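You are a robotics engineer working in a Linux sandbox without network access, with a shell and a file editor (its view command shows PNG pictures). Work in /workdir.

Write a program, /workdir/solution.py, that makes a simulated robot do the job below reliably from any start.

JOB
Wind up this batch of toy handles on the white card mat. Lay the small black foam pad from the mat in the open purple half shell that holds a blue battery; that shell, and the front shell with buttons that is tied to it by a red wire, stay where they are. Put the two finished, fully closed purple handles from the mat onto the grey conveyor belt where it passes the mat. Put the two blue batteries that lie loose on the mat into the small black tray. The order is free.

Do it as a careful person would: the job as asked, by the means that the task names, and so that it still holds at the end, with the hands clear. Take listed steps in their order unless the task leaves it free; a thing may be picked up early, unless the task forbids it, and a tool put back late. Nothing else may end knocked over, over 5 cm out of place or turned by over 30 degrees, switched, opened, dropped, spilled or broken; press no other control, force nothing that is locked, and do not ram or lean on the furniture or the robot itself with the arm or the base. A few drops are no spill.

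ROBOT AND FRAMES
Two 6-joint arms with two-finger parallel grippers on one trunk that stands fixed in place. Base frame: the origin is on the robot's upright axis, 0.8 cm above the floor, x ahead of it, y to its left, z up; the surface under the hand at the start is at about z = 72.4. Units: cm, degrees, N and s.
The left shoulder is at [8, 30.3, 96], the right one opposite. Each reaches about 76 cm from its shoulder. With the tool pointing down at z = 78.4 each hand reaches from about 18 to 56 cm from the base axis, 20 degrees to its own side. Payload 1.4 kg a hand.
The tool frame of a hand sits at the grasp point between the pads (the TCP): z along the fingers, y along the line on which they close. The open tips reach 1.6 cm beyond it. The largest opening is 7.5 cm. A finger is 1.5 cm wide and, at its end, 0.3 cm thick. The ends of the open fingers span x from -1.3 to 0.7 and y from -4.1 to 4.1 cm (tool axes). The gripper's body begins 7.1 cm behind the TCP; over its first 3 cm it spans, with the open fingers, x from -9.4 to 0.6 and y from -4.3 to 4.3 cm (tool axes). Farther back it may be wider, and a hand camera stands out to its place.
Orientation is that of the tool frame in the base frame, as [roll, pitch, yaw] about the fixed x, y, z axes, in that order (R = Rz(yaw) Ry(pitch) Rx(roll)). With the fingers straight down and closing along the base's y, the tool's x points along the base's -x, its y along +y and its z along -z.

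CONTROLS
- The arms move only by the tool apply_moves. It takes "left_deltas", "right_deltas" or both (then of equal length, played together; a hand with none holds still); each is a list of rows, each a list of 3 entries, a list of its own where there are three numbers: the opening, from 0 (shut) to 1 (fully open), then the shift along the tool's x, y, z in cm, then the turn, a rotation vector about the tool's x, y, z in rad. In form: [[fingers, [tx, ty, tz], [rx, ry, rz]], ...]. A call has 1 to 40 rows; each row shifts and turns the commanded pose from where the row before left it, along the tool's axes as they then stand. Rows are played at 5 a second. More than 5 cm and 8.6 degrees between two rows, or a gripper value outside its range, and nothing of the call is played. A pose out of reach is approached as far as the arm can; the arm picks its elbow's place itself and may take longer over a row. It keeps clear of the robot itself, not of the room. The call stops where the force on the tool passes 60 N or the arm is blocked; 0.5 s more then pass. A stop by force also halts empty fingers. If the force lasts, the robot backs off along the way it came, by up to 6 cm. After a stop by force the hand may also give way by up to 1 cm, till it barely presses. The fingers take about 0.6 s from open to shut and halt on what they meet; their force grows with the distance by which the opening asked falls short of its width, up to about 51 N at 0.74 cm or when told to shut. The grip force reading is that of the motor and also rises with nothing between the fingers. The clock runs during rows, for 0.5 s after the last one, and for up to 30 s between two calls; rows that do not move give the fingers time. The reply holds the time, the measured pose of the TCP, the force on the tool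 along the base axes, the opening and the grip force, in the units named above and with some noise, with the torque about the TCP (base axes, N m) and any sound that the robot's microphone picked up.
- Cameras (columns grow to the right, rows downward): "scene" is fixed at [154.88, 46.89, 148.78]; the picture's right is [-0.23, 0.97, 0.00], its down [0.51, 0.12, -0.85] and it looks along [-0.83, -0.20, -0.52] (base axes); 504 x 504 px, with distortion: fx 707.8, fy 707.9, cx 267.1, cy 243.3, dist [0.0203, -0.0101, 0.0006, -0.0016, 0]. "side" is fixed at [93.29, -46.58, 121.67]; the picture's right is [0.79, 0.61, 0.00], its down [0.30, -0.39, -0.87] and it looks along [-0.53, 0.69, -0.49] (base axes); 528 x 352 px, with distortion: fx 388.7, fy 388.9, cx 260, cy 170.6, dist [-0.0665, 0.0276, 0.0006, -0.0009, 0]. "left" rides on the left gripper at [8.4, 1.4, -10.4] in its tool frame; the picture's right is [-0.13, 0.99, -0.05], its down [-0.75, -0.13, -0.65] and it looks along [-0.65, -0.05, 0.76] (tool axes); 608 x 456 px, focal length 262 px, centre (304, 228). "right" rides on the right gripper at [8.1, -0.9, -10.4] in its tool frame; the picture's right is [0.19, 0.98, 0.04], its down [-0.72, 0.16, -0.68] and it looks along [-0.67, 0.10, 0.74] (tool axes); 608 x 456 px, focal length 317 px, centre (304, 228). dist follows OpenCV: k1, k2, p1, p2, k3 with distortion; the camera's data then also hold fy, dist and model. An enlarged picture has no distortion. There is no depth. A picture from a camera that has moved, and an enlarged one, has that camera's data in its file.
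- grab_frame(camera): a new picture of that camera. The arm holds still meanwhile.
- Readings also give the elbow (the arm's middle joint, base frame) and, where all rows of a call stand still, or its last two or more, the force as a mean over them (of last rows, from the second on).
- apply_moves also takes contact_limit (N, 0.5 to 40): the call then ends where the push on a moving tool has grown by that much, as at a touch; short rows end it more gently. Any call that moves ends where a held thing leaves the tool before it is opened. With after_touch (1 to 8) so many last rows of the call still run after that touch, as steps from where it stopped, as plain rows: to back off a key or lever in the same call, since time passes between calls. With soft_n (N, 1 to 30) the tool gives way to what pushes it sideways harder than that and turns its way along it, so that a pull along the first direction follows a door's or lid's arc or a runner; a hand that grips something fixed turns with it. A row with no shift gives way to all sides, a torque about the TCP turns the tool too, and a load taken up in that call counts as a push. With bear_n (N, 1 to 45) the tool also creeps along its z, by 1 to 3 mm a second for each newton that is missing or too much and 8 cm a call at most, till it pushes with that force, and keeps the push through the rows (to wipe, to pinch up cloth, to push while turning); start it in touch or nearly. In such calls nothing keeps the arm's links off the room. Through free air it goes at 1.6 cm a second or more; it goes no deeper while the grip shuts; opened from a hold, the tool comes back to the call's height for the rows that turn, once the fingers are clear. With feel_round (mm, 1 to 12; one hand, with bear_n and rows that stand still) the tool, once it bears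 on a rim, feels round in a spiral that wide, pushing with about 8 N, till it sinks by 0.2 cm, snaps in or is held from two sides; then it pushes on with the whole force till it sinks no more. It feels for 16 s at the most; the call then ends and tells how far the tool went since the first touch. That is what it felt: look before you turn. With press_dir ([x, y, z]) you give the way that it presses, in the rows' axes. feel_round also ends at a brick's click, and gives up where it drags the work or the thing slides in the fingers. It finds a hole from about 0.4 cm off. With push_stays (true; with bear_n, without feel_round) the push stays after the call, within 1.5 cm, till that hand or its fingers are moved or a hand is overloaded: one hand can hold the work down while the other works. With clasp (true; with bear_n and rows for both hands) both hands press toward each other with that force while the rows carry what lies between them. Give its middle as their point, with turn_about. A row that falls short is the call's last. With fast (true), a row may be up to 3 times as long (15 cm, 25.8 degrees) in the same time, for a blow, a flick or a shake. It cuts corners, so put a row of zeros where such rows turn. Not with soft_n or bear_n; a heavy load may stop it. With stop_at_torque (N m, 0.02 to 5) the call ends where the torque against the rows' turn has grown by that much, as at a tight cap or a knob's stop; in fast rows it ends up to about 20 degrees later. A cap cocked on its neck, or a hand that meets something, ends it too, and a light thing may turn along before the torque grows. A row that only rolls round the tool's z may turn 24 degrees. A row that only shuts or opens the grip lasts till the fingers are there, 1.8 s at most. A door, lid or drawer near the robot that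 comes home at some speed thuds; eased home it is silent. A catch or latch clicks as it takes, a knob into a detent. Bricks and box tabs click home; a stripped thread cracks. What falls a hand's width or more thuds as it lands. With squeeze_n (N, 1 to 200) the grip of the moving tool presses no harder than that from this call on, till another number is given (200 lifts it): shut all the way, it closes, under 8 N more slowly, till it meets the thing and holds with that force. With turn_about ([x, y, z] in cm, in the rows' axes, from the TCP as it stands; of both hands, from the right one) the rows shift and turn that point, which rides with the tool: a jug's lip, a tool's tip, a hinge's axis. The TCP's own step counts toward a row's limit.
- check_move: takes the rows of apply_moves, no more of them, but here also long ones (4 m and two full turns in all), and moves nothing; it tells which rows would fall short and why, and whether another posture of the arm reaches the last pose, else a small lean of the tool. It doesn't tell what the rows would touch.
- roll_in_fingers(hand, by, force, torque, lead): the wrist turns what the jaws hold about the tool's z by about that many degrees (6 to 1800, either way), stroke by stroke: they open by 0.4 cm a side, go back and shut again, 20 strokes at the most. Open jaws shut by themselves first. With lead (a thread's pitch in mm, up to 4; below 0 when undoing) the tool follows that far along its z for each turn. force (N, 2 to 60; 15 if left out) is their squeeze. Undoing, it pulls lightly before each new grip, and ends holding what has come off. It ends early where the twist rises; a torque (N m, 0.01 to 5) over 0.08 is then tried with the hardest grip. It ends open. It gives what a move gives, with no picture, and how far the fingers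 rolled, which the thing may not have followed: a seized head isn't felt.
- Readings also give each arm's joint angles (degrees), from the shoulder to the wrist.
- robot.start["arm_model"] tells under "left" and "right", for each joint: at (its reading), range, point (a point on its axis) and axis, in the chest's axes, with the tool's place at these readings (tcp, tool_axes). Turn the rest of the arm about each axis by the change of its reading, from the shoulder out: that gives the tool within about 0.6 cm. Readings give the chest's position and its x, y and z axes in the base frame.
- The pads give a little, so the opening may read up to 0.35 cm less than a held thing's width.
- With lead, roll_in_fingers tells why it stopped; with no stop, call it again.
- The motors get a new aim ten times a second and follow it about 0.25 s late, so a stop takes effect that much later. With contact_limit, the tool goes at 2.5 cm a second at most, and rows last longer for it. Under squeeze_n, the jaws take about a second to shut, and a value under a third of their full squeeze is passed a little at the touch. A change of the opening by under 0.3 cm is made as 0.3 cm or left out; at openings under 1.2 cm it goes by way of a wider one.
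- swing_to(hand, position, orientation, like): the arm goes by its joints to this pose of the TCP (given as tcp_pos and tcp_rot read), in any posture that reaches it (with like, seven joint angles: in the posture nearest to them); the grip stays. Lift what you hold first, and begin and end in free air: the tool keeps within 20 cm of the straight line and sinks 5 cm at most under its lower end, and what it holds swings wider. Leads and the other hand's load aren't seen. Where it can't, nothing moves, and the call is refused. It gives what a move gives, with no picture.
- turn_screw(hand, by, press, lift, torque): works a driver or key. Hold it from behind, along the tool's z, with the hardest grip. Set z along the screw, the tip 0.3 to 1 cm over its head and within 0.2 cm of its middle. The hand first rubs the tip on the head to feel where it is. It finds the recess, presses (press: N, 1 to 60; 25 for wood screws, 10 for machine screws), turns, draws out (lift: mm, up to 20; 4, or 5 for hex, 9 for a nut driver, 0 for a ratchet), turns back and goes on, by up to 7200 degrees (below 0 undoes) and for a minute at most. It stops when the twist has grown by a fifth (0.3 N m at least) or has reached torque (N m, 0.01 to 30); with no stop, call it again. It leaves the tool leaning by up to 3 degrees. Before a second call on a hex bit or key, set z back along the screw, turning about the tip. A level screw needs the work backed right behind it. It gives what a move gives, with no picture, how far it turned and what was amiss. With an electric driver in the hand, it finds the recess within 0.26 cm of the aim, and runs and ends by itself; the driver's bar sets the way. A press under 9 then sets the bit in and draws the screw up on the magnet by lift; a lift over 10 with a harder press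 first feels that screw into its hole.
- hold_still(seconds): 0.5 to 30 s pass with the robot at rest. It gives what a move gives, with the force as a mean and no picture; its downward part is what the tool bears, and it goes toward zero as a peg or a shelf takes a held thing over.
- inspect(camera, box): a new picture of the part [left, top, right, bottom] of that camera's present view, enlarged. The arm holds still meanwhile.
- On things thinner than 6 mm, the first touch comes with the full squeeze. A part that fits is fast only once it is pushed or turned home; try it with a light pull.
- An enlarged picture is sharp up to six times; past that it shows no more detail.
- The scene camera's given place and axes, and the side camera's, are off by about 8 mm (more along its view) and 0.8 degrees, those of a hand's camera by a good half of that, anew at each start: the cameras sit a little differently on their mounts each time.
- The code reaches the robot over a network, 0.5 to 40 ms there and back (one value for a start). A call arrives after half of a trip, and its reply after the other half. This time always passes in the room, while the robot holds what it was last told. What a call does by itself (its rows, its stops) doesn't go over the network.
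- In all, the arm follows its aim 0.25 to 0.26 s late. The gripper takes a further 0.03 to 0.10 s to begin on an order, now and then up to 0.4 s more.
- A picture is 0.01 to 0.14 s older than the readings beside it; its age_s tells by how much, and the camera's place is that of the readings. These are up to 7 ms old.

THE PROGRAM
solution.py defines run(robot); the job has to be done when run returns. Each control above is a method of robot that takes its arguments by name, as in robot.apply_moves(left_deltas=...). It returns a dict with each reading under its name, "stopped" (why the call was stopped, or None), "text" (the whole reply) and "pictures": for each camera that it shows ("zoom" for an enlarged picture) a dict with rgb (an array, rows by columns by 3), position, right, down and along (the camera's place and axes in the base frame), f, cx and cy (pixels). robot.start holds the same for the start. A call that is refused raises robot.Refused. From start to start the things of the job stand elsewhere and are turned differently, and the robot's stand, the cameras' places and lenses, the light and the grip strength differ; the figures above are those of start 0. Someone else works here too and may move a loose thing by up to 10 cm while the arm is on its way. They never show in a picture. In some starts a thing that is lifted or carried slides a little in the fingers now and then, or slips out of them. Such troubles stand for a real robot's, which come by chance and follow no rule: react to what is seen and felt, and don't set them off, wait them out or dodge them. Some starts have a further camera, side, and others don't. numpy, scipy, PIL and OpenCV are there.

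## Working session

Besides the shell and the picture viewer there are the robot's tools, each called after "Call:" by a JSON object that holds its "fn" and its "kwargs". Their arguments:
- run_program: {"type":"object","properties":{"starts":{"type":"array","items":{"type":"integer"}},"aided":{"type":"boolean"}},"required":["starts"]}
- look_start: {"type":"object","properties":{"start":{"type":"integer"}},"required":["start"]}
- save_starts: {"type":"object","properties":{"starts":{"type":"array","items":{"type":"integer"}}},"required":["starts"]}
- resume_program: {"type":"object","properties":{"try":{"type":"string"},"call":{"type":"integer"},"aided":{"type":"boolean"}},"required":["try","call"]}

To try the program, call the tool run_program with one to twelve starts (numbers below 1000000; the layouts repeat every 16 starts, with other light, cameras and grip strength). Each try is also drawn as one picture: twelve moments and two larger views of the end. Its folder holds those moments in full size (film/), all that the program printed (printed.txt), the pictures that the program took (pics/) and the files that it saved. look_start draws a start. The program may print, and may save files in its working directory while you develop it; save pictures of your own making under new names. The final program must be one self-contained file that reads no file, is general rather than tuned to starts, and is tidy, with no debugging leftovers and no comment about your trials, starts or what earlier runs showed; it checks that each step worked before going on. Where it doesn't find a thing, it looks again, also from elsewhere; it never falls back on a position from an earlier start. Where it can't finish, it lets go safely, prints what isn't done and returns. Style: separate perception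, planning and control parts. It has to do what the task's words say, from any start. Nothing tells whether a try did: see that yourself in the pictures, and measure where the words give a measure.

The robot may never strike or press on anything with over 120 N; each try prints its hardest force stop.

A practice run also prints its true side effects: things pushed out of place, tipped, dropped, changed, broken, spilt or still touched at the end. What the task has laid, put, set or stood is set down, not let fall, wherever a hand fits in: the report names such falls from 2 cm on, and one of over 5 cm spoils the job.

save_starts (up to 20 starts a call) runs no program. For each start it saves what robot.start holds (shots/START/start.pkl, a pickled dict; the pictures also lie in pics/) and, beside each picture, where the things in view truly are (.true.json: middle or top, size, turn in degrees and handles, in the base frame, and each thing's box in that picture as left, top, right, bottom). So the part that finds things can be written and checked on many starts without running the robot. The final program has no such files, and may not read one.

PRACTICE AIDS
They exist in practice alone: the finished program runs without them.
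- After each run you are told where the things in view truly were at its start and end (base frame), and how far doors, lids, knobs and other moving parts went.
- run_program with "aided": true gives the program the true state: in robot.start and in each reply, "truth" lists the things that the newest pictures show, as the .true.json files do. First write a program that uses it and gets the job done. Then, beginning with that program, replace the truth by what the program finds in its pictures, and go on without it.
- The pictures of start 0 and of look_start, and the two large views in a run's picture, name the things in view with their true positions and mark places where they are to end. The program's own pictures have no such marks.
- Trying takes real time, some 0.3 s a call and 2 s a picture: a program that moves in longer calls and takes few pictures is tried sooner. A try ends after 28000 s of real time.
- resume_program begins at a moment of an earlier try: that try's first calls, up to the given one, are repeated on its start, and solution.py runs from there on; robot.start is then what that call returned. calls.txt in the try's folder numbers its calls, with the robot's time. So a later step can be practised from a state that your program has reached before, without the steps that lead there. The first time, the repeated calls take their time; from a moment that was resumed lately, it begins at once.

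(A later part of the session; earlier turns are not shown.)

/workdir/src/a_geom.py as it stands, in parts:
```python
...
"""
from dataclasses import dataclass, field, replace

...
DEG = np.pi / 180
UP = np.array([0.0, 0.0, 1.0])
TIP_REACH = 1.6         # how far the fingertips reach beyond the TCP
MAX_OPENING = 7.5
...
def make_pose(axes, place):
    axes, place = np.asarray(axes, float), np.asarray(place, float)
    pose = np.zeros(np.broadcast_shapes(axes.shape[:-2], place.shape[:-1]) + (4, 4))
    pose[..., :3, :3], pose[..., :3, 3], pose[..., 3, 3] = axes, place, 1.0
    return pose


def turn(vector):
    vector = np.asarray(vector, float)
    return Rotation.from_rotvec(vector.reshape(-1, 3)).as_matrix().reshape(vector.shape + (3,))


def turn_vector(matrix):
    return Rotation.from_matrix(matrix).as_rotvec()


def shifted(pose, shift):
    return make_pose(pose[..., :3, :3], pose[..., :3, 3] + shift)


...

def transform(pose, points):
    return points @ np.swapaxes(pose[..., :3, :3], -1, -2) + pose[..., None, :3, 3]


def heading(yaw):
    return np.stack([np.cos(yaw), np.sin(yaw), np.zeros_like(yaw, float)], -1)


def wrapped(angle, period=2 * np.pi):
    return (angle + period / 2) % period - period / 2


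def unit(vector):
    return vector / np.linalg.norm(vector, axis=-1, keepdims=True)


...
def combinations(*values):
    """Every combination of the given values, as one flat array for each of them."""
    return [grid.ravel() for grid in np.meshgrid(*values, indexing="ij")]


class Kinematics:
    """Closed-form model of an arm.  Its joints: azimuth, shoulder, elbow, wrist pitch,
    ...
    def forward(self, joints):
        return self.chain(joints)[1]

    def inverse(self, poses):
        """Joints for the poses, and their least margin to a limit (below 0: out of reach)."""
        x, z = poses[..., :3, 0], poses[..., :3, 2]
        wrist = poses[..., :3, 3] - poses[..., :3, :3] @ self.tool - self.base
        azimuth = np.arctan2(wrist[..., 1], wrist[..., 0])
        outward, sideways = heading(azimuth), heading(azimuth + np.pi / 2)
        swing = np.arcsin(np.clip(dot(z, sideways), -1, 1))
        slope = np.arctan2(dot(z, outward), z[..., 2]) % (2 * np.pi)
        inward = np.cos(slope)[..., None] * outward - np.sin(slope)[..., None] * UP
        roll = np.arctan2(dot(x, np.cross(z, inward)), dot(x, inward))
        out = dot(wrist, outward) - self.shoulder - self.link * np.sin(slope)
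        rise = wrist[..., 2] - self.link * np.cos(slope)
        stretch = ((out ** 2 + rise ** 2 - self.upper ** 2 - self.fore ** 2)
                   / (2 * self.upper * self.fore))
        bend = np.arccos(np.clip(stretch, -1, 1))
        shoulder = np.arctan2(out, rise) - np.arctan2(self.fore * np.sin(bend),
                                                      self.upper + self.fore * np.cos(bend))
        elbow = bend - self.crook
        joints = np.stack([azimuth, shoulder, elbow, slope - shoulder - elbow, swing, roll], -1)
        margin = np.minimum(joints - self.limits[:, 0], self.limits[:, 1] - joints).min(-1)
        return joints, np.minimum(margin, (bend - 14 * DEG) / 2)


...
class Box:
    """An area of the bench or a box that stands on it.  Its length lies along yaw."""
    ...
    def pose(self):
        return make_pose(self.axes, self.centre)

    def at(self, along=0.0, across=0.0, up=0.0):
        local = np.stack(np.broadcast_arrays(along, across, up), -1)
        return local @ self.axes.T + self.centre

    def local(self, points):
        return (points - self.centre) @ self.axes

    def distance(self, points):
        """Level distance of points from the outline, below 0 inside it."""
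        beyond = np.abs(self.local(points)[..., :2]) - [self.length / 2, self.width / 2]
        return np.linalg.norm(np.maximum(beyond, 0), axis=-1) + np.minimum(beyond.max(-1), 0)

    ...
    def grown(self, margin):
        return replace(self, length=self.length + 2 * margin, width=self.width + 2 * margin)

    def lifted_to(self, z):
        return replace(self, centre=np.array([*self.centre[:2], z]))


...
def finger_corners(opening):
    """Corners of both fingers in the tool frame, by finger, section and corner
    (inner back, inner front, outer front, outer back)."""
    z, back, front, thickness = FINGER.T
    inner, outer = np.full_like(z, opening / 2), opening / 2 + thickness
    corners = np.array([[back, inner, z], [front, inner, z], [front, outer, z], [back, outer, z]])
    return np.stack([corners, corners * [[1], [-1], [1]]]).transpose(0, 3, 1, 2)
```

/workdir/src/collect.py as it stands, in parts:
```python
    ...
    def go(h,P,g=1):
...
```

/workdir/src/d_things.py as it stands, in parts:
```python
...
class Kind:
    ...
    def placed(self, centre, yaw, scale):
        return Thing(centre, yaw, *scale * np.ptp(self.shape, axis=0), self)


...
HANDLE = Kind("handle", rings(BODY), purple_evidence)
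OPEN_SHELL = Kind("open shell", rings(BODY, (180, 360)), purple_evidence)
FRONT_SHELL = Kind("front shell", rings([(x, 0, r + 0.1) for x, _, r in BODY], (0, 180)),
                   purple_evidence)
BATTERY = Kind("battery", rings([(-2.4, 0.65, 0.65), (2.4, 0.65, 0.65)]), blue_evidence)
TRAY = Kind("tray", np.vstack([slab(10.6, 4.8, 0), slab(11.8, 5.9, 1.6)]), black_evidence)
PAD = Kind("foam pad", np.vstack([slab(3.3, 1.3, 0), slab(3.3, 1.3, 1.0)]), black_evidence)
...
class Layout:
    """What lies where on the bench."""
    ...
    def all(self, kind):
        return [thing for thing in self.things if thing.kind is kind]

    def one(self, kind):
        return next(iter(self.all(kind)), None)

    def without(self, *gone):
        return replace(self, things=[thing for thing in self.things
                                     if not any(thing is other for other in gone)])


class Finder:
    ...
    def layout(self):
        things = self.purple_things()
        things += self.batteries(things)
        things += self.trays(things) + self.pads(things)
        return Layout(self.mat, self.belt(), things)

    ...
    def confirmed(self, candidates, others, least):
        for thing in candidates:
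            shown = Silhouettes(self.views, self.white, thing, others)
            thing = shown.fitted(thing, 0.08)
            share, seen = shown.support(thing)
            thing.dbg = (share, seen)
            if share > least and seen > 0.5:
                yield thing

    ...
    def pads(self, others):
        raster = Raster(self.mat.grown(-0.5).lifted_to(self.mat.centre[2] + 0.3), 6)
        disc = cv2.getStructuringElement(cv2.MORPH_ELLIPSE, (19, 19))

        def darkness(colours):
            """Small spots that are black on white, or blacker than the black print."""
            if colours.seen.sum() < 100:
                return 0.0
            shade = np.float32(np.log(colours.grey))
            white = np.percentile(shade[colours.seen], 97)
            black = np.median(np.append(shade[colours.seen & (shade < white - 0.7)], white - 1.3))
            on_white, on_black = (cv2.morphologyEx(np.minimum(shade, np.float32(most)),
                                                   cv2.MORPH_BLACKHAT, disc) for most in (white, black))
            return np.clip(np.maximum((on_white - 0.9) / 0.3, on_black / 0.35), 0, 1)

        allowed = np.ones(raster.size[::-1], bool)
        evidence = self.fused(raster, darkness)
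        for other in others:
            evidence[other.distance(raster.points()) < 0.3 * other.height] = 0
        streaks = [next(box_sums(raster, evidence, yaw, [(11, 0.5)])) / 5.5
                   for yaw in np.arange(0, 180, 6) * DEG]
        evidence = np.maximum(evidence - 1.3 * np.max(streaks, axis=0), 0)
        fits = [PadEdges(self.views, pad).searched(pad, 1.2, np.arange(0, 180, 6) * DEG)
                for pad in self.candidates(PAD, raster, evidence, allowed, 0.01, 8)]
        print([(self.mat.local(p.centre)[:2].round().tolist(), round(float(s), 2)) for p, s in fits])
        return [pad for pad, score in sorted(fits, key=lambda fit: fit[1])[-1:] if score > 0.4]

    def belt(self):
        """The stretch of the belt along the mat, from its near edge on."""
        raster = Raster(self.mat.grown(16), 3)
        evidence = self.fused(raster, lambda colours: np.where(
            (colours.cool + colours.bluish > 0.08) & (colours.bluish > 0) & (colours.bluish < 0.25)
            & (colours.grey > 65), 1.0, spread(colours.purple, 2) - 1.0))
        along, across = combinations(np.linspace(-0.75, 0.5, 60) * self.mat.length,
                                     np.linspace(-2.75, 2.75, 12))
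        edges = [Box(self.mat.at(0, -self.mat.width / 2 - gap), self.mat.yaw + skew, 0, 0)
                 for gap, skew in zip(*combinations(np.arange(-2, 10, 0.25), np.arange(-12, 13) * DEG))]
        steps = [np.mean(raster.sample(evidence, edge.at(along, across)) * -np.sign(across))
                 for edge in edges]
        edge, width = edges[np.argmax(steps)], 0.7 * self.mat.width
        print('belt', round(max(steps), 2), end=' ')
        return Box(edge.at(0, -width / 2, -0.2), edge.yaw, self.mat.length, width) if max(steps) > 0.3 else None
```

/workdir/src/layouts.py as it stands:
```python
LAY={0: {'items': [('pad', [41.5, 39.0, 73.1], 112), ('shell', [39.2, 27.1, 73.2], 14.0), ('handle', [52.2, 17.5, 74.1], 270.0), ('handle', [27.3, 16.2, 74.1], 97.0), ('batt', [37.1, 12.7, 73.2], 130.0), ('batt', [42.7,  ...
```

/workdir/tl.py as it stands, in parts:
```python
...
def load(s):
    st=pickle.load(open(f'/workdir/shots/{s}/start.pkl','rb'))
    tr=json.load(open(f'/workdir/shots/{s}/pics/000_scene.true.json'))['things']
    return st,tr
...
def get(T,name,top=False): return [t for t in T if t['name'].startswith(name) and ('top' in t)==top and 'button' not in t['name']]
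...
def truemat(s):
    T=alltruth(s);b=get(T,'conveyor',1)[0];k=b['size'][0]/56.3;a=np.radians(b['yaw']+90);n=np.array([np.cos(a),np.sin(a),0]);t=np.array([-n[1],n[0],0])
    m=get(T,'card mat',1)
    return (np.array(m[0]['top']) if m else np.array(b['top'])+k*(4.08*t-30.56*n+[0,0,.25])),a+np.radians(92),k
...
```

```bash
cd /workdir
python - <<'E'
s=open('src/d_things.py').read()
s=s.replace("        print([(self.mat.local(p.centre)[:2].round().tolist(), round(float(s), 2)) for p, s in fits])\n","").replace("if score > 0.4]","if score > 0.52]").replace("        print('belt', round(max(steps), 2), end=' ')\n","").replace("max(steps) > 0.3","max(steps) > 0.15").replace("            thing.dbg = (share, seen)\n","")
open('src/d_things.py','w').write(s)
E
cat > src/e_plan.py <<'E'


# ======================================================================================
# Planning
# ======================================================================================

CLUTTER_HEIGHT = 6.2    # allowed for whatever stands beside the mat
TRAVEL_HEIGHT = 8.5     # of the lowest part of an empty hand on its way
HOVER_HEIGHT = 5.0      # of the fingertips over a thing, before and after a grip
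JOINT_MARGIN = 2.5 * DEG
OUT_OF_QUESTION = 1e3   # a cost


@dataclass
class Handling:
    """How a kind of thing is gripped."""
    axis: float         # height of the gripped axis, as a share of the thing's
    waist: float        # width at the grip, as a share of the thing's
    floor: float        # least height of the fingertips over the bench
    depths: tuple       # least and best reach of the fingertips beyond the axis
    leans: tuple        # greatest lean of the tool round the thing's axis and along it
    release: float      # how far each finger opens to let go
    room: float         # clearance that is comfortable
    squeeze: float


HANDLING = {
    BATTERY: Handling(0.5, 1.0, 0.15, (0.15, 0.55), (16 * DEG, 35 * DEG), 0.25, 1.0, 18),
    HANDLE: Handling(0.44, 0.9, 0.2, (0.25, 1.0), (32 * DEG, 40 * DEG), 0.45, 2.2, 35),
    PAD: Handling(0.5, 1.0, 0.3, (-0.05, 0.25), (8 * DEG, 35 * DEG), 0.15, 1.0, 5),
}


def hand_points(opening):
    """Points on the fingers, the gripper's body, its camera and the wrist, in the tool frame."""
    parts = [([-9.4, -4.5, 0.7], [-5.5, 0, 5.5], [-7.1]), ([7.5, 10.8], [-2.6, 2.6], [-9.8, -13]),
             ([-12.0], [-3.0, 3.0], [-13.0, -20.0])]
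    return np.vstack([finger_corners(opening).reshape(-1, 3)]
                     + [np.stack(combinations(*part), -1) for part in parts])


def outline_points(thing):
    """Points round the foot of a thing, in its own frame."""
    along, across = combinations(np.linspace(-0.5, 0.5, 9), [-0.5, 0.5])
    return np.stack([along * thing.length, across * thing.width, 0 * along], -1)


def gap_to(box, points):
    return np.maximum(box.distance(points), points[..., 2] - box.centre[2] - box.height)


def clearance(layout, points, holder=None):
    """How far sets of points stay from all that is on the bench; they may enter the holder."""
    mat, height = layout.mat, points[..., 2] - layout.mat.centre[2]
    free = [Box(mat.at(-2.0), mat.yaw, mat.length + 3, mat.width + 24)]
    if layout.belt is not None:
        free.append(replace(layout.belt, centre=layout.belt.at(-10), length=layout.belt.length + 20))
    for tray in layout.all(TRAY):
        free += [replace(tray.grown(1.5), centre=tray.centre + step * unit(mat.centre - tray.centre))
                 for step in (0, 4, 8)]
    gaps = [np.max([height - CLUTTER_HEIGHT] + [-area.distance(points) for area in free], axis=0)]
    gaps += [gap_to(thing, points) for thing in layout.without(holder).things]
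    if holder is not None and holder.kind is TRAY:
        gaps.append(np.maximum(0.25 * height - 0.65 - holder.distance(points), height - holder.height))
    return np.min(gaps, axis=0).min(-1)


def shortfall(value, least, enough):
    """A cost that grows from 0 at enough to 1 at the least, and rules out anything less."""
    share = np.maximum(enough - value, 0) / (enough - least)
    return share ** 2 + OUT_OF_QUESTION * (share > 1)


def is_done(layout, thing):
    """Whether a thing lies where the job wants it."""
    if thing.kind is HANDLE:
        ends = thing.at(np.array([-0.5, 0.5]) * thing.length)
        return layout.belt is not None and layout.belt.distance(ends).max() < -0.45 * thing.width
    holder = holder_for(layout, thing.kind)
    return holder is not None and holder.distance(thing.centre) < -0.2 * holder.width


def holder_for(layout, kind):
    return layout.one({BATTERY: TRAY, PAD: OPEN_SHELL}.get(kind))


def goals_for(layout, thing):
    """Poses in which a thing may be set down, and a cost for each."""
    holder = holder_for(layout, thing.kind)
    if thing.kind is HANDLE:
        holder = layout.belt
        along, inside, yaw = combinations(np.arange(-0.46, 0.3, 0.045) * holder.length,
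                                          [1.2, 2.0, 3.2, 5.0, 7.5, 10.5], np.arange(0, 360, 15) * DEG)
        reach = (np.abs([np.cos(yaw), np.sin(yaw)]) * thing.length
                 + np.abs([np.sin(yaw), np.cos(yaw)]) * thing.width) / 2
        places = holder.at(along, holder.width / 2 - inside - reach[1])
        costs = 3 * shortfall(inside, 1.0, 5.0) + shortfall(holder.length / 2 - abs(along) - reach[0], 0.5, 3)
    elif thing.kind is BATTERY:
        along, across, yaw, half = combinations(np.linspace(-0.22, 0.22, 11), np.linspace(-0.16, 0.16, 5),
                                                np.arange(-36, 37, 12) * DEG, [0, np.pi])
        places, yaw = holder.at(along * holder.length, across * holder.width, 0.1), yaw + half
        costs = 0 * yaw
    else:
        yaw = np.array([0, np.pi])
        places, costs = holder.at(np.full(2, -0.275 * holder.length), 0, 0.5 * holder.height), 0 * yaw
    keep = costs < OUT_OF_QUESTION
    return make_pose(turn((holder.yaw + yaw[keep, None]) * UP), places[keep]), costs[keep]


def grips_for(thing, opening):
    """Tool poses that grip a thing, in its frame, with the ways back out and their costs."""
    rule = HANDLING[thing.kind]
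    round_it, along_it, half = combinations(np.arange(-rule.leans[0], rule.leans[0] + DEG, 4 * DEG),
                                            np.arange(-rule.leans[1], rule.leans[1] + DEG, 5 * DEG),
                                            [0, np.pi])
    upright = turn(half[:, None] * UP) @ turn((np.pi + round_it[:, None]) * [1, 0, 0])
    axes = upright @ turn(along_it[:, None] * [0, 1, 0])
    heights = (hand_points(opening) - TIP_REACH * UP) @ axes[:, 2].T
    axis, sink = rule.axis * thing.height, -axes[:, 2, 2]
    depth = np.minimum((axis + heights.min(0) - rule.floor) / sink, rule.depths[1])
    body = heights[hand_points(opening)[:, 2] < -4].min(0) + axis - depth * sink
    grips = make_pose(axes, axis * UP + axes[..., 2] * (depth - TIP_REACH)[:, None])
    costs = ((round_it / rule.leans[0]) ** 2 + (along_it / rule.leans[1]) ** 2
             + shortfall(depth, *rule.depths) + shortfall(body, 1.2, 3.0))
    ways_out = upright[..., 2] / upright[:, 2:, 2]
    keep = costs < OUT_OF_QUESTION
    return grips[keep], ways_out[keep], costs[keep]


@dataclass
class Transfer:
    """One way to move a thing.  The grip and the way out are in the thing's frame."""
    side: str
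    thing: Thing
    goal: np.ndarray
    grip: np.ndarray
    way_out: np.ndarray
    opening: float
    cost: float

    @property
    def waist(self):
        return HANDLING[self.thing.kind].waist * self.thing.width

    @property
    def release(self):
        return self.waist + 2 * HANDLING[self.thing.kind].release

    def tool(self, at, out=0.0):
        """The tool's pose for the thing in a pose, drawn back by a height."""
        return at @ shifted(self.grip, out * self.way_out)

    def result(self):
        return replace(self.thing, centre=self.goal[:3, 3], yaw=np.arctan2(*self.goal[1::-1, 0]))

    def room_needed(self):
        """Points on the hand and the thing as it is let go."""
        return np.vstack([transform(self.tool(self.goal), hand_points(self.release)),
                          transform(self.goal, outline_points(self.thing))])


class Planner:
    """Chooses grips, places and paths.  Its poses are true ones, in the bench's frame."""

    def __init__(self, eyes):
        self.eyes = eyes

    def joints(self, side, poses):
        """The joint readings at true poses, and their margin to the limits."""
        return self.eyes[side].kinematics.inverse(poses, self.eyes[side].offsets)

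    def options(self, layout, thing, sides):
        """Ways to move a thing, the cheapest first."""
        rule, holder, rest = HANDLING[thing.kind], holder_for(layout, thing.kind), layout.without(thing)
        goals, goal_costs = goals_for(layout, thing)
        room = clearance(rest, transform(goals, outline_points(thing)), holder)
        goals, goal_costs, room = goals[room > 0], goal_costs[room > 0], room[room > 0]
        options = []
        for side, (gap, gap_cost) in product(sides, ((0.85, 0.0), (0.5, 0.8))):
            opening = rule.waist * thing.width + 2 * gap
            grips, ways_out, costs = grips_for(thing, opening)
            hovers = shifted(grips, HOVER_HEIGHT * ways_out)
            stages = np.stack([grips, hovers, shifted(grips, 3.0 * UP)])
            joints, margin = self.joints(side, thing.pose @ stages)
            gaps = clearance(rest, transform(thing.pose @ stages, hand_points(opening))).min(0)
            costs = (costs + gap_cost + shortfall(margin.min(0), JOINT_MARGIN, 8 * DEG)
                     + 4 * shortfall(gaps, 0.0, rule.room))
            good = np.flatnonzero(costs < OUT_OF_QUESTION)
            if not len(good) or not len(goals):
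                continue
            ends, margin = self.joints(side, goals[:, None, None] @ stages[:, good])
            totals = (costs[good] + goal_costs[:, None] + shortfall(margin.min(1), JOINT_MARGIN, 8 * DEG)
                      + 0.2 * np.abs(ends[:, 0, :, 5] - joints[0, good, 5]))
            goal, rank = combinations(np.arange(len(goals)), [k for k in (0, 1, 3, 8, 20) if k < len(good)])
            column = np.argsort(totals, axis=1)[goal, rank]
            hand = hand_points(rule.waist * thing.width + 2 * rule.release)
            gaps = clearance(rest, transform(goals[goal] @ grips[good[column]], hand), holder)
            totals = totals[goal, column] + 4 * shortfall(np.minimum(gaps, room[goal]), 0.0, rule.room)
            options += [Transfer(side, thing, goals[g], grips[k], ways_out[k], opening, total)
                        for g, k, total in zip(goal, good[column], totals) if total < OUT_OF_QUESTION]
        return sorted(options, key=lambda option: option.cost)

    def transfer(self, layout, thing, follower, sides):
        """The best way to move a thing that leaves room for the next one of its kind."""
        options = self.options(layout, thing, sides)
        later = best_per_goal(self.options(layout.without(thing), follower, sides)) if follower else []
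        if later:
            points = np.array([option.room_needed() for option in later])
            points = points[:, points[..., 2].min(0) < layout.mat.centre[2] + thing.height + 1]
            costs = np.array([option.cost for option in later])
            options = best_per_goal(options)
            for option in options:
                gaps = gap_to(option.result(), points).min(1)
                option.cost += (costs + 4 * shortfall(gaps, 0.0, HANDLING[thing.kind].room)).min()
            options.sort(key=lambda option: option.cost)
        return next((option for option in options[:60] if self.carry(layout, option) is not None), None)

    def carry(self, layout, transfer):
        """The lowest path that takes the gripped thing, level, from over its place to over its goal."""
        side, thing = transfer.side, transfer.thing
        ends = transfer.tool(np.array([thing.pose, transfer.goal]))
        change = np.diff(self.joints(side, ends)[0], axis=0)[0]
        swing = change[0] - change[5]
        swing += wrapped(transfer.result().yaw - thing.yaw - swing)
        share = np.linspace(0, 1, 25)[:, None]
        places = ends[0, :3, 3] + share * (ends[1] - ends[0])[:3, 3] * [1, 1, 0]
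        level = make_pose(turn(share * swing * UP) @ ends[0, :3, :3], places)
        points = np.vstack([hand_points(transfer.waist),
                            transform(np.linalg.inv(transfer.grip), outline_points(thing))])
        for lift in np.arange(4.0 if thing.kind is PAD else 2.5, 9.0, 0.5):
            path = self.reachable(side, shifted(level, lift * UP))
            if (self.joints(side, path)[1].min() > 0
                    and clearance(layout.without(thing), transform(path[1:], points)).min() > 1.1):
                return path
        return None

    def reachable(self, side, poses):
        """The poses, drawn towards the arm's base as far as is needed to reach them."""
        inward = unit((self.eyes[side].kinematics.base - poses[:, :3, 3]) * [1, 1, 0])
        drawn = shifted(poses, np.arange(0, 8, 0.25)[:, None, None] * inward)
        margin = np.minimum(self.joints(side, drawn)[1], 0.8 * JOINT_MARGIN)
        return drawn[margin.argmax(0), np.arange(len(poses))]

    def travel(self, side, start, end, floor):
        """A path for the empty hand: up, across by the joints with all of it above a floor, down."""
        def raised(poses):
            lowest = transform(poses, hand_points(MAX_OPENING))[..., 2].min(-1)
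            return self.reachable(side, shifted(poses, np.maximum(floor - lowest, 0)[:, None] * UP))

        kinematics = self.eyes[side].kinematics
        first, last = kinematics.inverse(raised(np.array([start, end])))[0]
        across = [kinematics.forward(joints) for joints in np.linspace(first, last, 24)]
        return [*raised(np.array(across)), end]

    def look(self, side, target, height, roll):
        """A pose from which the hand's camera sees a place, or None if that is too far off."""
        offset = target - self.eyes[side].kinematics.base
        azimuth = np.arctan2(offset[1], offset[0])
        upright = turn((azimuth + np.pi - roll) * UP) @ turn([np.pi, 0, 0])
        strain = np.linspace(0, 1, 41)[:, None]
        poses = make_pose(turn(-35 * DEG * strain * heading(azimuth + np.pi / 2)) @ upright,
                          target + height * UP - 18 * strain * heading(azimuth))
        return next(iter(poses[self.joints(side, poses)[1] > 2 * JOINT_MARGIN]), None)


def best_per_goal(options):
    return list({option.goal.tobytes(): option for option in reversed(options)}.values())
E
sed -i 's/^from dataclasses import dataclass, field, replace/from dataclasses import dataclass, replace\nfrom itertools import product/' src/a_geom.py
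python - <<'E'
s=open('/workdir/src/a_geom.py').read()
s=s.replace('''    def inverse(self, poses):
        """Joints for the poses, and their least margin to a limit (below 0: out of reach)."""''','''    def inverse(self, poses, offsets=np.zeros(6)):
        """Joints for the poses, less the offsets, and their least margin to a limit
        (below 0: out of reach)."""''')
s=s.replace('''slope - shoulder - elbow, swing, roll], -1)
''','''slope - shoulder - elbow, swing, roll], -1)
        joints -= offsets
''').replace("(bend - 14 * DEG) / 2","(bend - offsets[2] - 14 * DEG) / 2")
open('/workdir/src/a_geom.py','w').write(s)
E
cat > t15.py <<'E'
from tl import *
import sys,time,types
for f in ('a_geom','b_view','c_calib','d_things','e_plan','layouts'): exec(open(f'src/{f}.py').read())
def truelayout(s):
    c,y,k=truemat(s);L=LAY[s%16];mat=Box(c,y,49.3*k,32.2*k)
    if mat.pose[:2,1]@c[:2]>0: mat.yaw+=np.pi
    b=Box(np.array(L['belt'][0]),mat.yaw-2*DEG,mat.length,0.7*mat.width);b.centre=b.at(b.local(c)[0],L['belt'][2][1]/2+1.2-b.width/2)
    K={'pad':PAD,'shell':OPEN_SHELL,'handle':HANDLE,'batt':BATTERY,'tray':TRAY}
    T=[K[n].placed(np.array([*p[:2],c[2]]),yaw*DEG,k) for n,p,yaw in L['items']]
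    T.append(FRONT_SHELL.placed(T[1].at(-1*k,-4.2*k),T[1].yaw-4*DEG,k))
    return Layout(mat,b,T)
def planner(s):
    st,_=load(s)
    return Planner({h:Eye(Kinematics(st['arm_model'][h],np.array(st['chest position'])),np.eye(4)) for h in('left','right')})
def show(P,L,tr):
    g=tr.grip;a=np.arctan2(tr.way_out[1],1)/DEG;b=np.arcsin(g[2,0]/np.cos(a*DEG))/DEG;r=tr.result();H=holder_for(L,r.kind) or L.belt
    m=P.joints(tr.side,tr.tool(np.array([tr.thing.pose,tr.goal])))[1].min()/DEG;l=H.local(r.centre)
    if r.kind is HANDLE: l[1]=H.width/2-l[1]
    lift=P.carry(L,tr)[0,2,3]-tr.tool(tr.thing.pose)[2,3]
    return f"{r.kind.name[0]}{tr.side[0]} a{a:.0f} b{b:.0f} g{(tr.opening-tr.waist)/2:.1f} m{m:.0f} @{l[0]:.0f},{l[1]:.1f},{wrapped(r.yaw-H.yaw,np.pi)/DEG:.0f} l{lift:.1f} c{tr.cost:.1f}"
if __name__=='__main__':
  for s in map(int,sys.argv[1:]):
    L=truelayout(s);P=planner(s);o=[];t=time.time()
    for kind in(BATTERY,HANDLE,PAD):
        Q=sorted(L.all(kind),key=lambda t:L.mat.local(t.centre)[1])
        for i,th in enumerate(Q):
            tr=P.transfer(L,th,Q[1] if len(Q)>1 and i==0 else None,['left','right'])
            if tr is None: o.append('NONE');continue
            o.append(show(P,L,tr));L=L.without(th);L.things.append(tr.result())
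    print(s,f't{time.time()-t:.0f}',' | '.join(o),flush=True)
E
export OMP_NUM_THREADS=1 OPENBLAS_NUM_THREADS=1; /usr/bin/time -f %MKB python t15.py 0 11
```

```text
bash: /usr/bin/time: No such file or directory
```

```bash
cd /workdir && export OMP_NUM_THREADS=1 OPENBLAS_NUM_THREADS=1; python t15.py 0 11
```

```text
0 t20 bl a0 b-5 g0.8 m31 @-2,0.5,12 l7.5 c2.2 | bl a0 b-5 g0.8 m28 @2,-0.5,12 l3.0 c1.1 | hl a-8 b5 g0.8 m8 @-7,6.8,0 l2.5 c0.4 | hl a8 b5 g0.8 m8 @13,6.8,0 l4.5 c0.3 | fl a-0 b0 g0.8 m27 @-5,-0.0,0 l4.0 c0.3
11 t11 br a-8 b10 g0.8 m4 @-3,0.0,36 l3.0 c3.1 | br a0 b-15 g0.8 m16 @2,-0.5,12 l3.0 c0.3 | NONE | NONE | fl a4 b-25 g0.8 m13 @-5,0.0,-0 l4.0 c2.1
```

```bash
cd /workdir && export OMP_NUM_THREADS=1 OPENBLAS_NUM_THREADS=1; (python t15.py 1 2 3 4 5 6 7 >/tmp/a & python t15.py 8 9 10 12 13 14 15 > /tmp/b; wait); cat /tmp/a /tmp/b; cat > t16.py <<'E'
from t15 import *
for s in (11,13,14,4):
    L=truelayout(s);P=planner(s)
    for h in P.eyes:
        k=P.eyes[h].kinematics;l=L.belt.local(k.base);print(s,h,'along',l[0].round(1),'dist',(l[1]-L.belt.width/2).round(1),'z',L.mat.centre[2].round(),'len/2',round(L.belt.length/2))
print(k.shoulder,k.upper,k.fore,k.link,k.tool,k.base,k.limits.T/DEG,k.crook/DEG)
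E
python t16.py
```

```text
1 t22 br a0 b5 g0.8 m9 @2,-0.0,-24 l3.0 c2.6 | br a-4 b0 g0.8 m22 @-2,0.0,-36 l3.0 c2.0 | hl a-12 b0 g0.9 m9 @-7,6.8,0 l2.5 c0.7 | hl a-8 b0 g0.9 m8 @13,6.8,0 l4.5 c0.3 | fl a-0 b0 g0.8 m16 @-5,-0.0,0 l4.0 c0.3
2 t13 br a-0 b-5 g0.8 m20 @-3,-0.0,-36 l3.0 c1.7 | br a0 b-10 g0.8 m31 @2,-0.0,-24 l3.0 c0.3 | hl a28 b5 g0.5 m10 @14,5.1,0 l2.5 c8.3 | hr a-24 b0 g0.9 m7 @-15,5.1,0 l3.5 c3.8 | fl a0 b0 g0.8 m16 @-5,-0.0,-0 l4.0 c0.3
3 t20 bl a-0 b0 g0.8 m17 @-3,-0.0,36 l3.0 c2.4 | br a-0 b-10 g0.8 m29 @2,-0.0,24 l3.0 c0.5 | hl a8 b10 g0.8 m8 @-7,6.7,-0 l2.5 c0.5 | hl a8 b0 g0.8 m9 @13,6.7,-0 l3.5 c0.3 | fl a-0 b0 g0.8 m19 @-4,0.0,0 l4.0 c0.4
4 t9 bl a-0 b-5 g0.8 m14 @2,-0.5,12 l3.0 c1.5 | bl a0 b-20 g0.8 m16 @-2,0.5,12 l3.0 c1.2 | hl a28 b5 g0.5 m8 @4,4.0,0 l3.5 c9.2 | hl a28 b0 g0.5 m9 @-16,4.0,0 l3.5 c4.5 | fl a0 b5 g0.8 m17 @-5,-0.0,-0 l4.0 c0.4
5 t16 br a-0 b0 g0.9 m16 @3,-0.0,36 l3.0 c2.7 | br a0 b-15 g0.9 m41 @-2,-0.0,24 l3.0 c0.7 | hl a20 b-10 g0.8 m7 @-7,6.7,0 l2.5 c2.1 | hl a16 b0 g0.8 m10 @13,6.7,0 l4.5 c0.8 | fl a-0 b0 g0.9 m16 @-4,0.0,0 l4.0 c0.4
6 t11 br a-4 b-20 g0.8 m12 @2,-0.5,12 l3.0 c2.1 | br a0 b-5 g0.8 m14 @-2,0.5,12 l3.0 c0.9 | hl a24 b-30 g0.5 m7 @-1,5.1,0 l2.5 c7.5 | hl a20 b-40 g0.9 m8 @12,10.9,45 l5.0 c3.6 | fl a0 b0 g0.8 m23 @-5,0.0,0 l4.0 c0.3
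7 t8 bl a4 b-25 g0.8 m13 @-2,0.5,12 l7.5 c2.2 | bl a-0 b-15 g0.8 m17 @2,-0.5,12 l3.0 c1.0 | hl a28 b5 g0.5 m9 @-8,5.2,0 l2.5 c6.2 | hl a28 b0 g0.5 m10 @15,5.2,0 l5.0 c3.1 | fl a-0 b0 g0.8 m26 @-5,-0.0,0 l4.0 c0.3
8 t14 bl a-0 b-10 g0.8 m14 @-2,0.5,12 l3.0 c1.8 | br a-0 b-20 g0.8 m15 @2,-0.5,12 l3.5 c1.4 | hl a-24 b0 g0.9 m12 @14,7.0,-0 l2.5 c3.4 | hl a20 b0 g0.9 m9 @-8,5.2,0 l3.5 c2.0 | fl a-0 b0 g0.8 m22 @-5,-0.0,0 l4.0 c0.3
9 t15 bl a-0 b-20 g0.8 m17 @-3,0.0,-36 l3.0 c2.1 | br a-0 b-15 g0.8 m16 @2,0.5,-12 l3.0 c0.4 | hl a-24 b0 g0.8 m8 @12,5.2,0 l2.5 c4.9 | hl a24 b20 g0.8 m8 @-11,7.5,15 l3.5 c2.6 | fl a-0 b0 g0.8 m26 @-5,0.0,0 l4.0 c0.3
10 t25 br a0 b0 g0.8 m17 @-3,0.0,36 l3.0 c2.6 | bl a0 b-10 g0.8 m9 @2,0.0,24 l3.0 c0.8 | hl a-8 b0 g0.9 m14 @13,6.7,0 l2.5 c0.6 | hl a12 b-5 g0.9 m9 @-7,6.7,0 l3.5 c0.4 | fl a-0 b0 g0.8 m19 @-4,0.0,0 l4.0 c0.4
12 t13 bl a-0 b-20 g0.8 m14 @-3,-0.0,-36 l3.0 c1.7 | br a-0 b-15 g0.8 m16 @2,0.0,-24 l3.0 c0.3 | hl a-28 b0 g0.5 m12 @15,5.2,-0 l2.5 c5.9 | hl a24 b20 g0.8 m7 @-8,7.5,15 l3.5 c3.0 | fl a-0 b0 g0.8 m26 @-5,-0.0,0 l4.0 c0.3
13 t10 br a-4 b-20 g0.8 m11 @2,-0.0,36 l3.0 c3.2 | br a-0 b-15 g0.8 m15 @-2,0.0,24 l3.0 c0.9 | hl a-28 b15 g0.5 m7 @-5,3.1,-0 l2.5 c12.3 | hl a-28 b-5 g0.5 m10 @14,3.9,-0 l5.0 c4.7 | fl a-0 b0 g0.8 m10 @-5,0.0,0 l4.0 c0.3
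14 t12 bl a0 b-25 g0.8 m12 @-3,-0.0,-36 l3.0 c2.5 | br a0 b-25 g0.8 m15 @2,0.0,-24 l3.0 c0.7 | hl a-28 b0 g0.5 m8 @15,3.2,0 l2.5 c11.4 | hl a-28 b20 g0.5 m7 @-8,5.5,15 l3.5 c6.1 | fl a-0 b0 g0.8 m21 @-5,-0.0,0 l4.0 c0.3
15 t14 bl a4 b0 g0.8 m14 @-3,0.0,36 l3.0 c1.6 | br a0 b-10 g0.8 m19 @2,-0.0,24 l3.0 c0.3 | hl a-24 b5 g0.8 m9 @-13,7.0,0 l2.5 c2.8 | hl a24 b0 g0.8 m13 @9,7.0,0 l3.5 c1.4 | fl a-0 b0 g0.8 m28 @-5,0.0,0 l4.0 c0.3
11 left along 19.2 dist 66.2 z 84.0 len/2 28
11 right along -40.4 dist 58.9 z 84.0 len/2 28
13 left along 15.7 dist 58.5 z 81.0 len/2 27
13 right along -43.8 dist 65.8 z 81.0 len/2 27
14 left along 6.8 dist 59.0 z 84.0 len/2 28
14 right along -52.9 dist 64.2 z 84.0 len/2 28
4 left along -7.6 dist 57.8 z 85.0 len/2 28
4 right along -52.2 dist 97.9 z 85.0 len/2 28
2.000049 26.403562259664895 25.21769220210287 7.4034892353651225 [ 4.39 -0.   16.63] [  6.01 -29.98  96.02] [[-148.  -88.    2.  -88.  -88. -118.]
 [ 173.  118.  175.   88.   88.  118.]] -13.758137897100495
```

```bash
cd /workdir && df -h . | tail -1; du -sh runs shots view; ls runs/005_start0 runs/005_start0/pics | head -20; cat runs/005_start0/pics/$(ls runs/005_start0/pics | grep json | head -1) | head -c 600; python - <<'E'
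import pickle
L=pickle.load(open('/workdir/runs/003_start0/log.pkl','rb'))
def walk(x,d=0):
    if isinstance(x,dict):
        if x.get('stopped'): print('STOP',x['stopped'])
        else: [walk(v) for v in x.values()]
    elif isinstance(x,(list,tuple)): [walk(v) for v in x]
walk(L)
E
```

```text
/dev/vda        252G  2.6G   79G   4% /
476M	runs
255M	shots
405M	view
runs/005_start0:
calls.txt
film
film.png
go.txt
log.pkl
pics
printed.txt
solution.py

runs/005_start0/pics:
000_left.json
000_left.png
000_right.json
000_right.png
000_scene.json
000_scene.png
000_side.json
000_side.png
006_zoom.json
{"position": [24.31, 36.7, 102.16], "right": [0.1442, 0.9879, 0.0571], "down": [0.7406, -0.146, 0.6559], "along": [0.6563, -0.0522, -0.7526], "f": 262.5, "cx": 304.0, "cy": 228.0, "age_s": 0.105}
```

```bash
cd /workdir && python - <<'E'
s=open('src/e_plan.py').read()
s=s.replace('''    leans: tuple        # greatest lean of the tool round the thing's axis and along it
''','''    leans: tuple        # greatest lean of the tool round the thing's axis and along it (degrees)
    roll: int           # how far the thing may be rolled on its way, for the sake of reach
''').replace("(16 * DEG, 35 * DEG), ","(16, 32), 0, ").replace("(32 * DEG, 40 * DEG), ","(28, 32), 28, ").replace("(8 * DEG, 35 * DEG), ","(8, 32), 0, ")
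i=s.index("        along, inside, yaw = comb");j=s.index("    elif thing.kind is BATTERY:")
s=s[:i]+'''        along, inside, yaw, half = combinations(
            np.arange(-0.4, 0.3, 0.04) * holder.length, [1.6, 2.4, 3.4, 5.0, 8.0, 10.5],
            np.array([-40, -15, 0, 15, 40]) * DEG, [0, np.pi])
        reach = (np.abs(np.sin(yaw)) * thing.length + np.cos(yaw) * thing.width) / 2
        places, yaw = holder.at(along, holder.width / 2 - inside - reach), yaw + half
        costs = (3 * shortfall(inside, 1.0, 5.0)
                 + 2 * shortfall((holder.length - thing.length) / 2 - abs(along), -4.0, 3.0))
'''+s[j:]
i=s.index("def grips_for");j=s.index("    @property\n    def waist")
s=s[:i]+'''def grips_for(thing, opening):
    """Ways to grip a thing, in its frame: the tool's poses as it takes it and as it lets go,
    the ways back out from these, and their costs."""
    rule = HANDLING[thing.kind]
    lean, roll, pitch, half = combinations(
        np.arange(-rule.leans[0], rule.leans[0] + 1, 4), np.arange(0, rule.roll + 1, 7),
        np.arange(-rule.leans[1], rule.leans[1] + 1, 8), [0, np.pi])
    leans = np.stack([lean, lean + np.sign(lean) * roll])[..., None] * DEG
    upright = turn(half[:, None] * UP) @ turn((np.pi + leans) * [1, 0, 0])
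    axes = upright @ turn(pitch[:, None] * [0, DEG, 0])
    hand = hand_points(opening) - TIP_REACH * UP
    axis, sink = rule.axis * thing.height, -axes[..., 2, 2]
    heights = axis + axes[0, :, 2] @ hand.T
    depth = np.minimum((heights.min(1) - rule.floor) / sink[0], rule.depths[1])
    lowest = axis + (axes[1, :, 2] @ (hand_points(release_width(thing)) - TIP_REACH * UP).T).min(1)
    fall = np.maximum(0.1 - (lowest - depth * sink[1]), 0)
    grips = make_pose(axes, axis * UP + axes[..., 2] * (depth - TIP_REACH)[:, None])
    grips[1, :, 2, 3] += fall
    body = transform(grips, hand_points(opening)[hand[:, 2] < -5.5])[..., 2].min((0, 2))
    costs = ((lean / rule.leans[0]) ** 2 + (pitch / rule.leans[1]) ** 2 + roll / 12 + 2 * fall
             + shortfall(depth, *rule.depths) + shortfall(body, 1.2, 3.0))
    keep = (costs < OUT_OF_QUESTION) & ((roll == 0) | (abs(lean) >= 12))
    return grips[:, keep], (upright[..., 2] / upright[..., 2:, 2])[:, keep], costs[keep]


def waist(thing):
    return HANDLING[thing.kind].waist * thing.width


def release_width(thing):
    return waist(thing) + 2 * HANDLING[thing.kind].release


@dataclass
class Stop:
    """One end of a transfer: the thing as it lies there, and in its frame the tool's pose
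    and its way out."""
    thing: Thing
    grip: np.ndarray
    way_out: np.ndarray

    def tool(self, out=0.0):
        """The tool's pose, drawn back by a height."""
        return self.thing.pose @ shifted(self.grip, out * self.way_out)


@dataclass
class Transfer:
    """One way to move a thing."""
    side: str
    take: Stop
    leave: Stop
    opening: float
    cost: float

    def room_needed(self):
        """Points on the hand and the thing as it is let go."""
        thing = self.leave.thing
        return np.vstack([transform(self.leave.tool(), hand_points(release_width(thing))),
                          transform(thing.pose, outline_points(thing))])


class Planner:
    """Chooses grips, places and paths.  Its poses are true ones, in the bench's frame."""

    def __init__(self, eyes):
        self.eyes = eyes

    def joints(self, side, poses):
        """The joint readings at true poses, and their margin to the limits."""
        return self.eyes[side].kinematics.inverse(poses, self.eyes[side].offsets)

    def options(self, layout, thing, sides):
        """Ways to move a thing, the cheapest first."""
        rule, holder, rest = HANDLING[thing.kind], holder_for(layout, thing.kind), layout.without(thing)
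        source = holder if holder is not None and holder.distance(thing.centre) < 0 else None
        goals, goal_costs = goals_for(layout, thing)
        room = clearance(rest, transform(goals, outline_points(thing)), holder)
        goals, goal_costs, room = goals[room > 0], goal_costs[room > 0], room[room > 0]
        results = [thing.put(goal) for goal in goals]
        options = []
        for side, (gap, gap_cost) in product(sides, ((0.85, 0.0), (0.5, 1.2))):
            opening = waist(thing) + 2 * gap
            grips, ways_out, costs = grips_for(thing, opening)
            stages = np.stack([grips, shifted(grips, HOVER_HEIGHT * ways_out)], axis=1)
            joints, margin = self.joints(side, thing.pose @ stages[0])
            gaps = clearance(rest, transform(thing.pose @ stages[0], hand_points(opening)), source)
            costs = (costs + gap_cost + shortfall(margin.min(0), JOINT_MARGIN, 8 * DEG)
                     + 4 * shortfall(gaps.min(0), -0.2, rule.room))
            good = np.flatnonzero(costs < OUT_OF_QUESTION)
            if not len(good) or not len(goals):
                continue
            ends, margin = self.joints(side, goals[:, None, None] @ stages[1][:, good])
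            totals = (costs[good] + goal_costs[:, None] + shortfall(margin.min(1), JOINT_MARGIN, 8 * DEG)
                      + 0.2 * np.abs(ends[:, 0, :, 5] - joints[0, good, 5]))
            goal, rank = combinations(np.arange(len(goals)), [k for k in (0, 1, 3, 8, 20) if k < len(good)])
            column = np.argsort(totals, axis=1)[goal, rank]
            hands = transform(goals[goal] @ grips[1, good[column]], hand_points(release_width(thing)))
            gaps = np.minimum(clearance(rest, hands, holder), room[goal])
            totals = totals[goal, column] + 4 * shortfall(gaps, 0.0, rule.room)
            options += [Transfer(side, Stop(thing, grips[0, k], ways_out[0, k]),
                                 Stop(results[g], grips[1, k], ways_out[1, k]), opening, total)
                        for g, k, total in zip(goal, good[column], totals) if total < OUT_OF_QUESTION]
        return sorted(options, key=lambda option: option.cost)

    def transfer(self, layout, thing, follower, sides):
        """The best way to move a thing that leaves room for the next one of its kind."""
        options = self.options(layout, thing, sides)
        later = best_per_goal(self.options(layout.without(thing), follower, sides)) if follower else []
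        if later:
            points = np.array([option.room_needed() for option in later])
            points = points[:, points[..., 2].min(0) < layout.mat.centre[2] + thing.height + 1]
            costs = np.array([option.cost for option in later])
            options = best_per_goal(options)[:300]
            for option in options:
                gaps = gap_to(option.leave.thing, points).min(1)
                option.cost += (costs + 4 * shortfall(gaps, 0.0, HANDLING[thing.kind].room)).min()
        carried = []
        for option in sorted(options, key=lambda option: option.cost)[:40]:
            path = self.carry(layout, option)
            if path is not None:
                option.cost += 0.3 * (path[0] - option.take.tool())[2, 3]
                carried.append(option)
        return min(carried, key=lambda option: option.cost, default=None)

    def carry(self, layout, transfer):
        """The lowest path that takes the gripped thing, level, from over its place to over its goal."""
        side, take, leave, thing = transfer.side, transfer.take, transfer.leave, transfer.take.thing
        change = np.diff(self.joints(side, np.array([take.tool(), leave.tool()]))[0], axis=0)[0]
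        swing = change[0] - change[5]
        swing += wrapped(leave.thing.yaw - thing.yaw - swing)
        share = np.linspace(0, 1, 25)[:, None]
        places = make_pose(turn((thing.yaw + share * swing) * UP),
                           thing.centre + share * (leave.thing.centre - thing.centre) * [1, 1, 0])
        level = places @ between(take.grip, leave.grip, share)
        points = np.vstack([hand_points(waist(thing)),
                            transform(np.linalg.inv(take.grip), outline_points(thing))])
        for lift in np.arange(4.0 if thing.kind is PAD else 2.5, 9.0, 0.5):
            path = self.reachable(side, shifted(level, lift * UP))
            if (self.joints(side, path)[1].min() > 0
                    and clearance(layout.without(thing), transform(path[1:], points)).min() > 1.0):
                return path
        return None

'''+s[s.index("    def reachable"):]
s=s.replace("option.goal.tobytes(): option","option.leave.thing: option")
open('src/e_plan.py','w').write(s)
s=open('src/a_geom.py').read()
s=s.replace('''def transform(pose, points):''','''def difference(start, end):
    """The change that nudges one pose into another."""
    return np.r_[(end - start)[:3, 3], turn_vector(end[:3, :3] @ start[:3, :3].T)]


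def between(start, end, shares):
    """Poses at a column of shares of the straight way from one pose to another."""
    changes = shares * difference(start, end)
    return make_pose(turn(changes[:, 3:]) @ start[:3, :3], start[:3, 3] + changes[:, :3])


def transform(pose, points):''').replace('''    def lifted_to(self, z):''','''    def put(self, pose):
        return replace(self, centre=pose[:3, 3], yaw=np.arctan2(pose[1, 0], pose[0, 0]))

    def lifted_to(self, z):''')
open('src/a_geom.py','w').write(s)
s=open('t15.py').read()
i=s.index('def show');j=s.index('if __name__')
s=s[:i]+'''def show(P,L,tr):
    g=tr.take.grip;a,a2=[np.arctan2(x.way_out[1],1)/DEG for x in(tr.take,tr.leave)];b=np.arcsin(g[2,0]/np.cos(a*DEG))/DEG;r=tr.leave.thing;H=holder_for(L,r.kind) or L.belt
    m=P.joints(tr.side,np.array([tr.take.tool(),tr.leave.tool()]))[1].min()/DEG;l=H.local(r.centre)
    if r.kind is HANDLE: l[1]=H.width/2-l[1]
    lift=P.carry(L,tr)[0,2,3]-tr.take.tool()[2,3]
    return f"{r.kind.name[0]}{tr.side[0]} a{a:.0f}"+(f">{a2:.0f}" if abs(a-a2)>1 else '')+f" b{b:.0f}"+(' TIGHT' if tr.opening-waist(r)<1.5 else '')+f" m{m:.0f} @{l[0]:.0f},{l[1]:.1f},{wrapped(r.yaw-H.yaw,np.pi)/DEG:.0f} l{lift:.1f}"
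'''+s[j:].replace("tr.result()","tr.leave.thing")
open('t15.py','w').write(s)
E
export OMP_NUM_THREADS=1 OPENBLAS_NUM_THREADS=1; (python t15.py 0 2 4 6 7 >/tmp/a & python t15.py 11 12 13 14 > /tmp/b; wait); cat /tmp/a /tmp/b
```

```text
0 t13 bl a0 b-8 m33 @-3,0.0,-36 l4.5 | bl a0 b-8 m31 @2,0.0,-24 l3.0 | hl a4 b0 m7 @-8,5.1,0 l3.0 | hl a8 b0 m7 @14,6.7,0 l3.0 | fl a-0 b0 m27 @-5,-0.0,0 l4.0
2 t12 br a-0 b-8 m21 @-2,-0.5,-12 l3.0 | br a0 b-8 m29 @2,0.5,-12 l3.0 | hl a24>31 b0 m10 @6,5.3,0 l2.5 | hr a-20>-27 b0 m8 @-17,6.9,0 l3.5 | fl a0 b0 m16 @-5,-0.0,-0 l4.0
4 t10 bl a-0 b-16 m15 @-2,-0.5,-12 l3.0 | bl a0 b-8 m15 @2,0.5,-12 l3.0 | hl a24>38 b8 m7 @4,9.3,-15 l2.5 | hl a24>31 b0 m8 @-18,5.4,0 l3.5 | fl a0 b0 m17 @-5,-0.0,-0 l4.0
6 t11 br a-8 b-16 m13 @-2,0.5,12 l3.0 | br a0 b-8 m24 @2,-0.5,12 l3.0 | hr a24>38 b0 m8 @-17,5.3,0 l2.5 | hl a20>27 b0 m8 @15,6.9,0 l3.5 | fl a0 b0 m23 @-5,0.0,0 l4.0
7 t10 bl a4 b-24 m12 @-2,0.5,12 l7.5 | bl a-0 b-16 m18 @2,-0.5,12 l3.0 | hl a24>31 b0 m7 @16,7.0,0 l2.5 | hl a20>27 b-16 m6 @-7,5.4,0 l3.5 | fl a-0 b0 m26 @-5,-0.0,0 l4.0
11 t9 br a-8 b8 m3 @-3,0.0,36 l3.0 | br a0 b-16 m17 @2,-0.5,12 l3.0 | hr a-24>-45 b-16 m8 @-16,5.4,0 l2.5 | hl a-24>-52 b-8 m7 @14,5.4,0 l3.5 | fl a4 b-24 m12 @-5,0.0,-0 l4.0
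12 t13 bl a-0 b-24 m19 @-3,-0.0,-36 l3.0 | br a-0 b-16 m17 @2,0.0,-24 l3.0 | hl a-20>-34 b16 m7 @-9,10.9,-40 l2.5 | hl a20>27 b0 m10 @4,5.4,0 l3.5 | fl a-0 b0 m26 @-5,-0.0,0 l4.0
13 t10 br a0 b-32 m10 @3,0.0,-36 l3.0 | br a-0 b-16 m15 @-2,-0.5,-12 l3.0 | hl a-24>-38 b0 m5 @-9,5.3,-0 l2.5 | hl a-24>-31 b0 m8 @15,5.3,-0 l3.5 | fl a-0 b0 m10 @-5,0.0,0 l4.0
14 t12 bl a-4 b-24 m12 @-3,-0.0,-36 l3.0 | br a0 b-24 m14 @2,0.0,-24 l3.0 | hl a-24>-31 b0 m8 @16,4.4,0 l2.5 | hl a-20>-34 b16 m6 @-7,5.4,0 l3.5 | fl a-0 b0 m21 @-5,-0.0,0 l4.0
```

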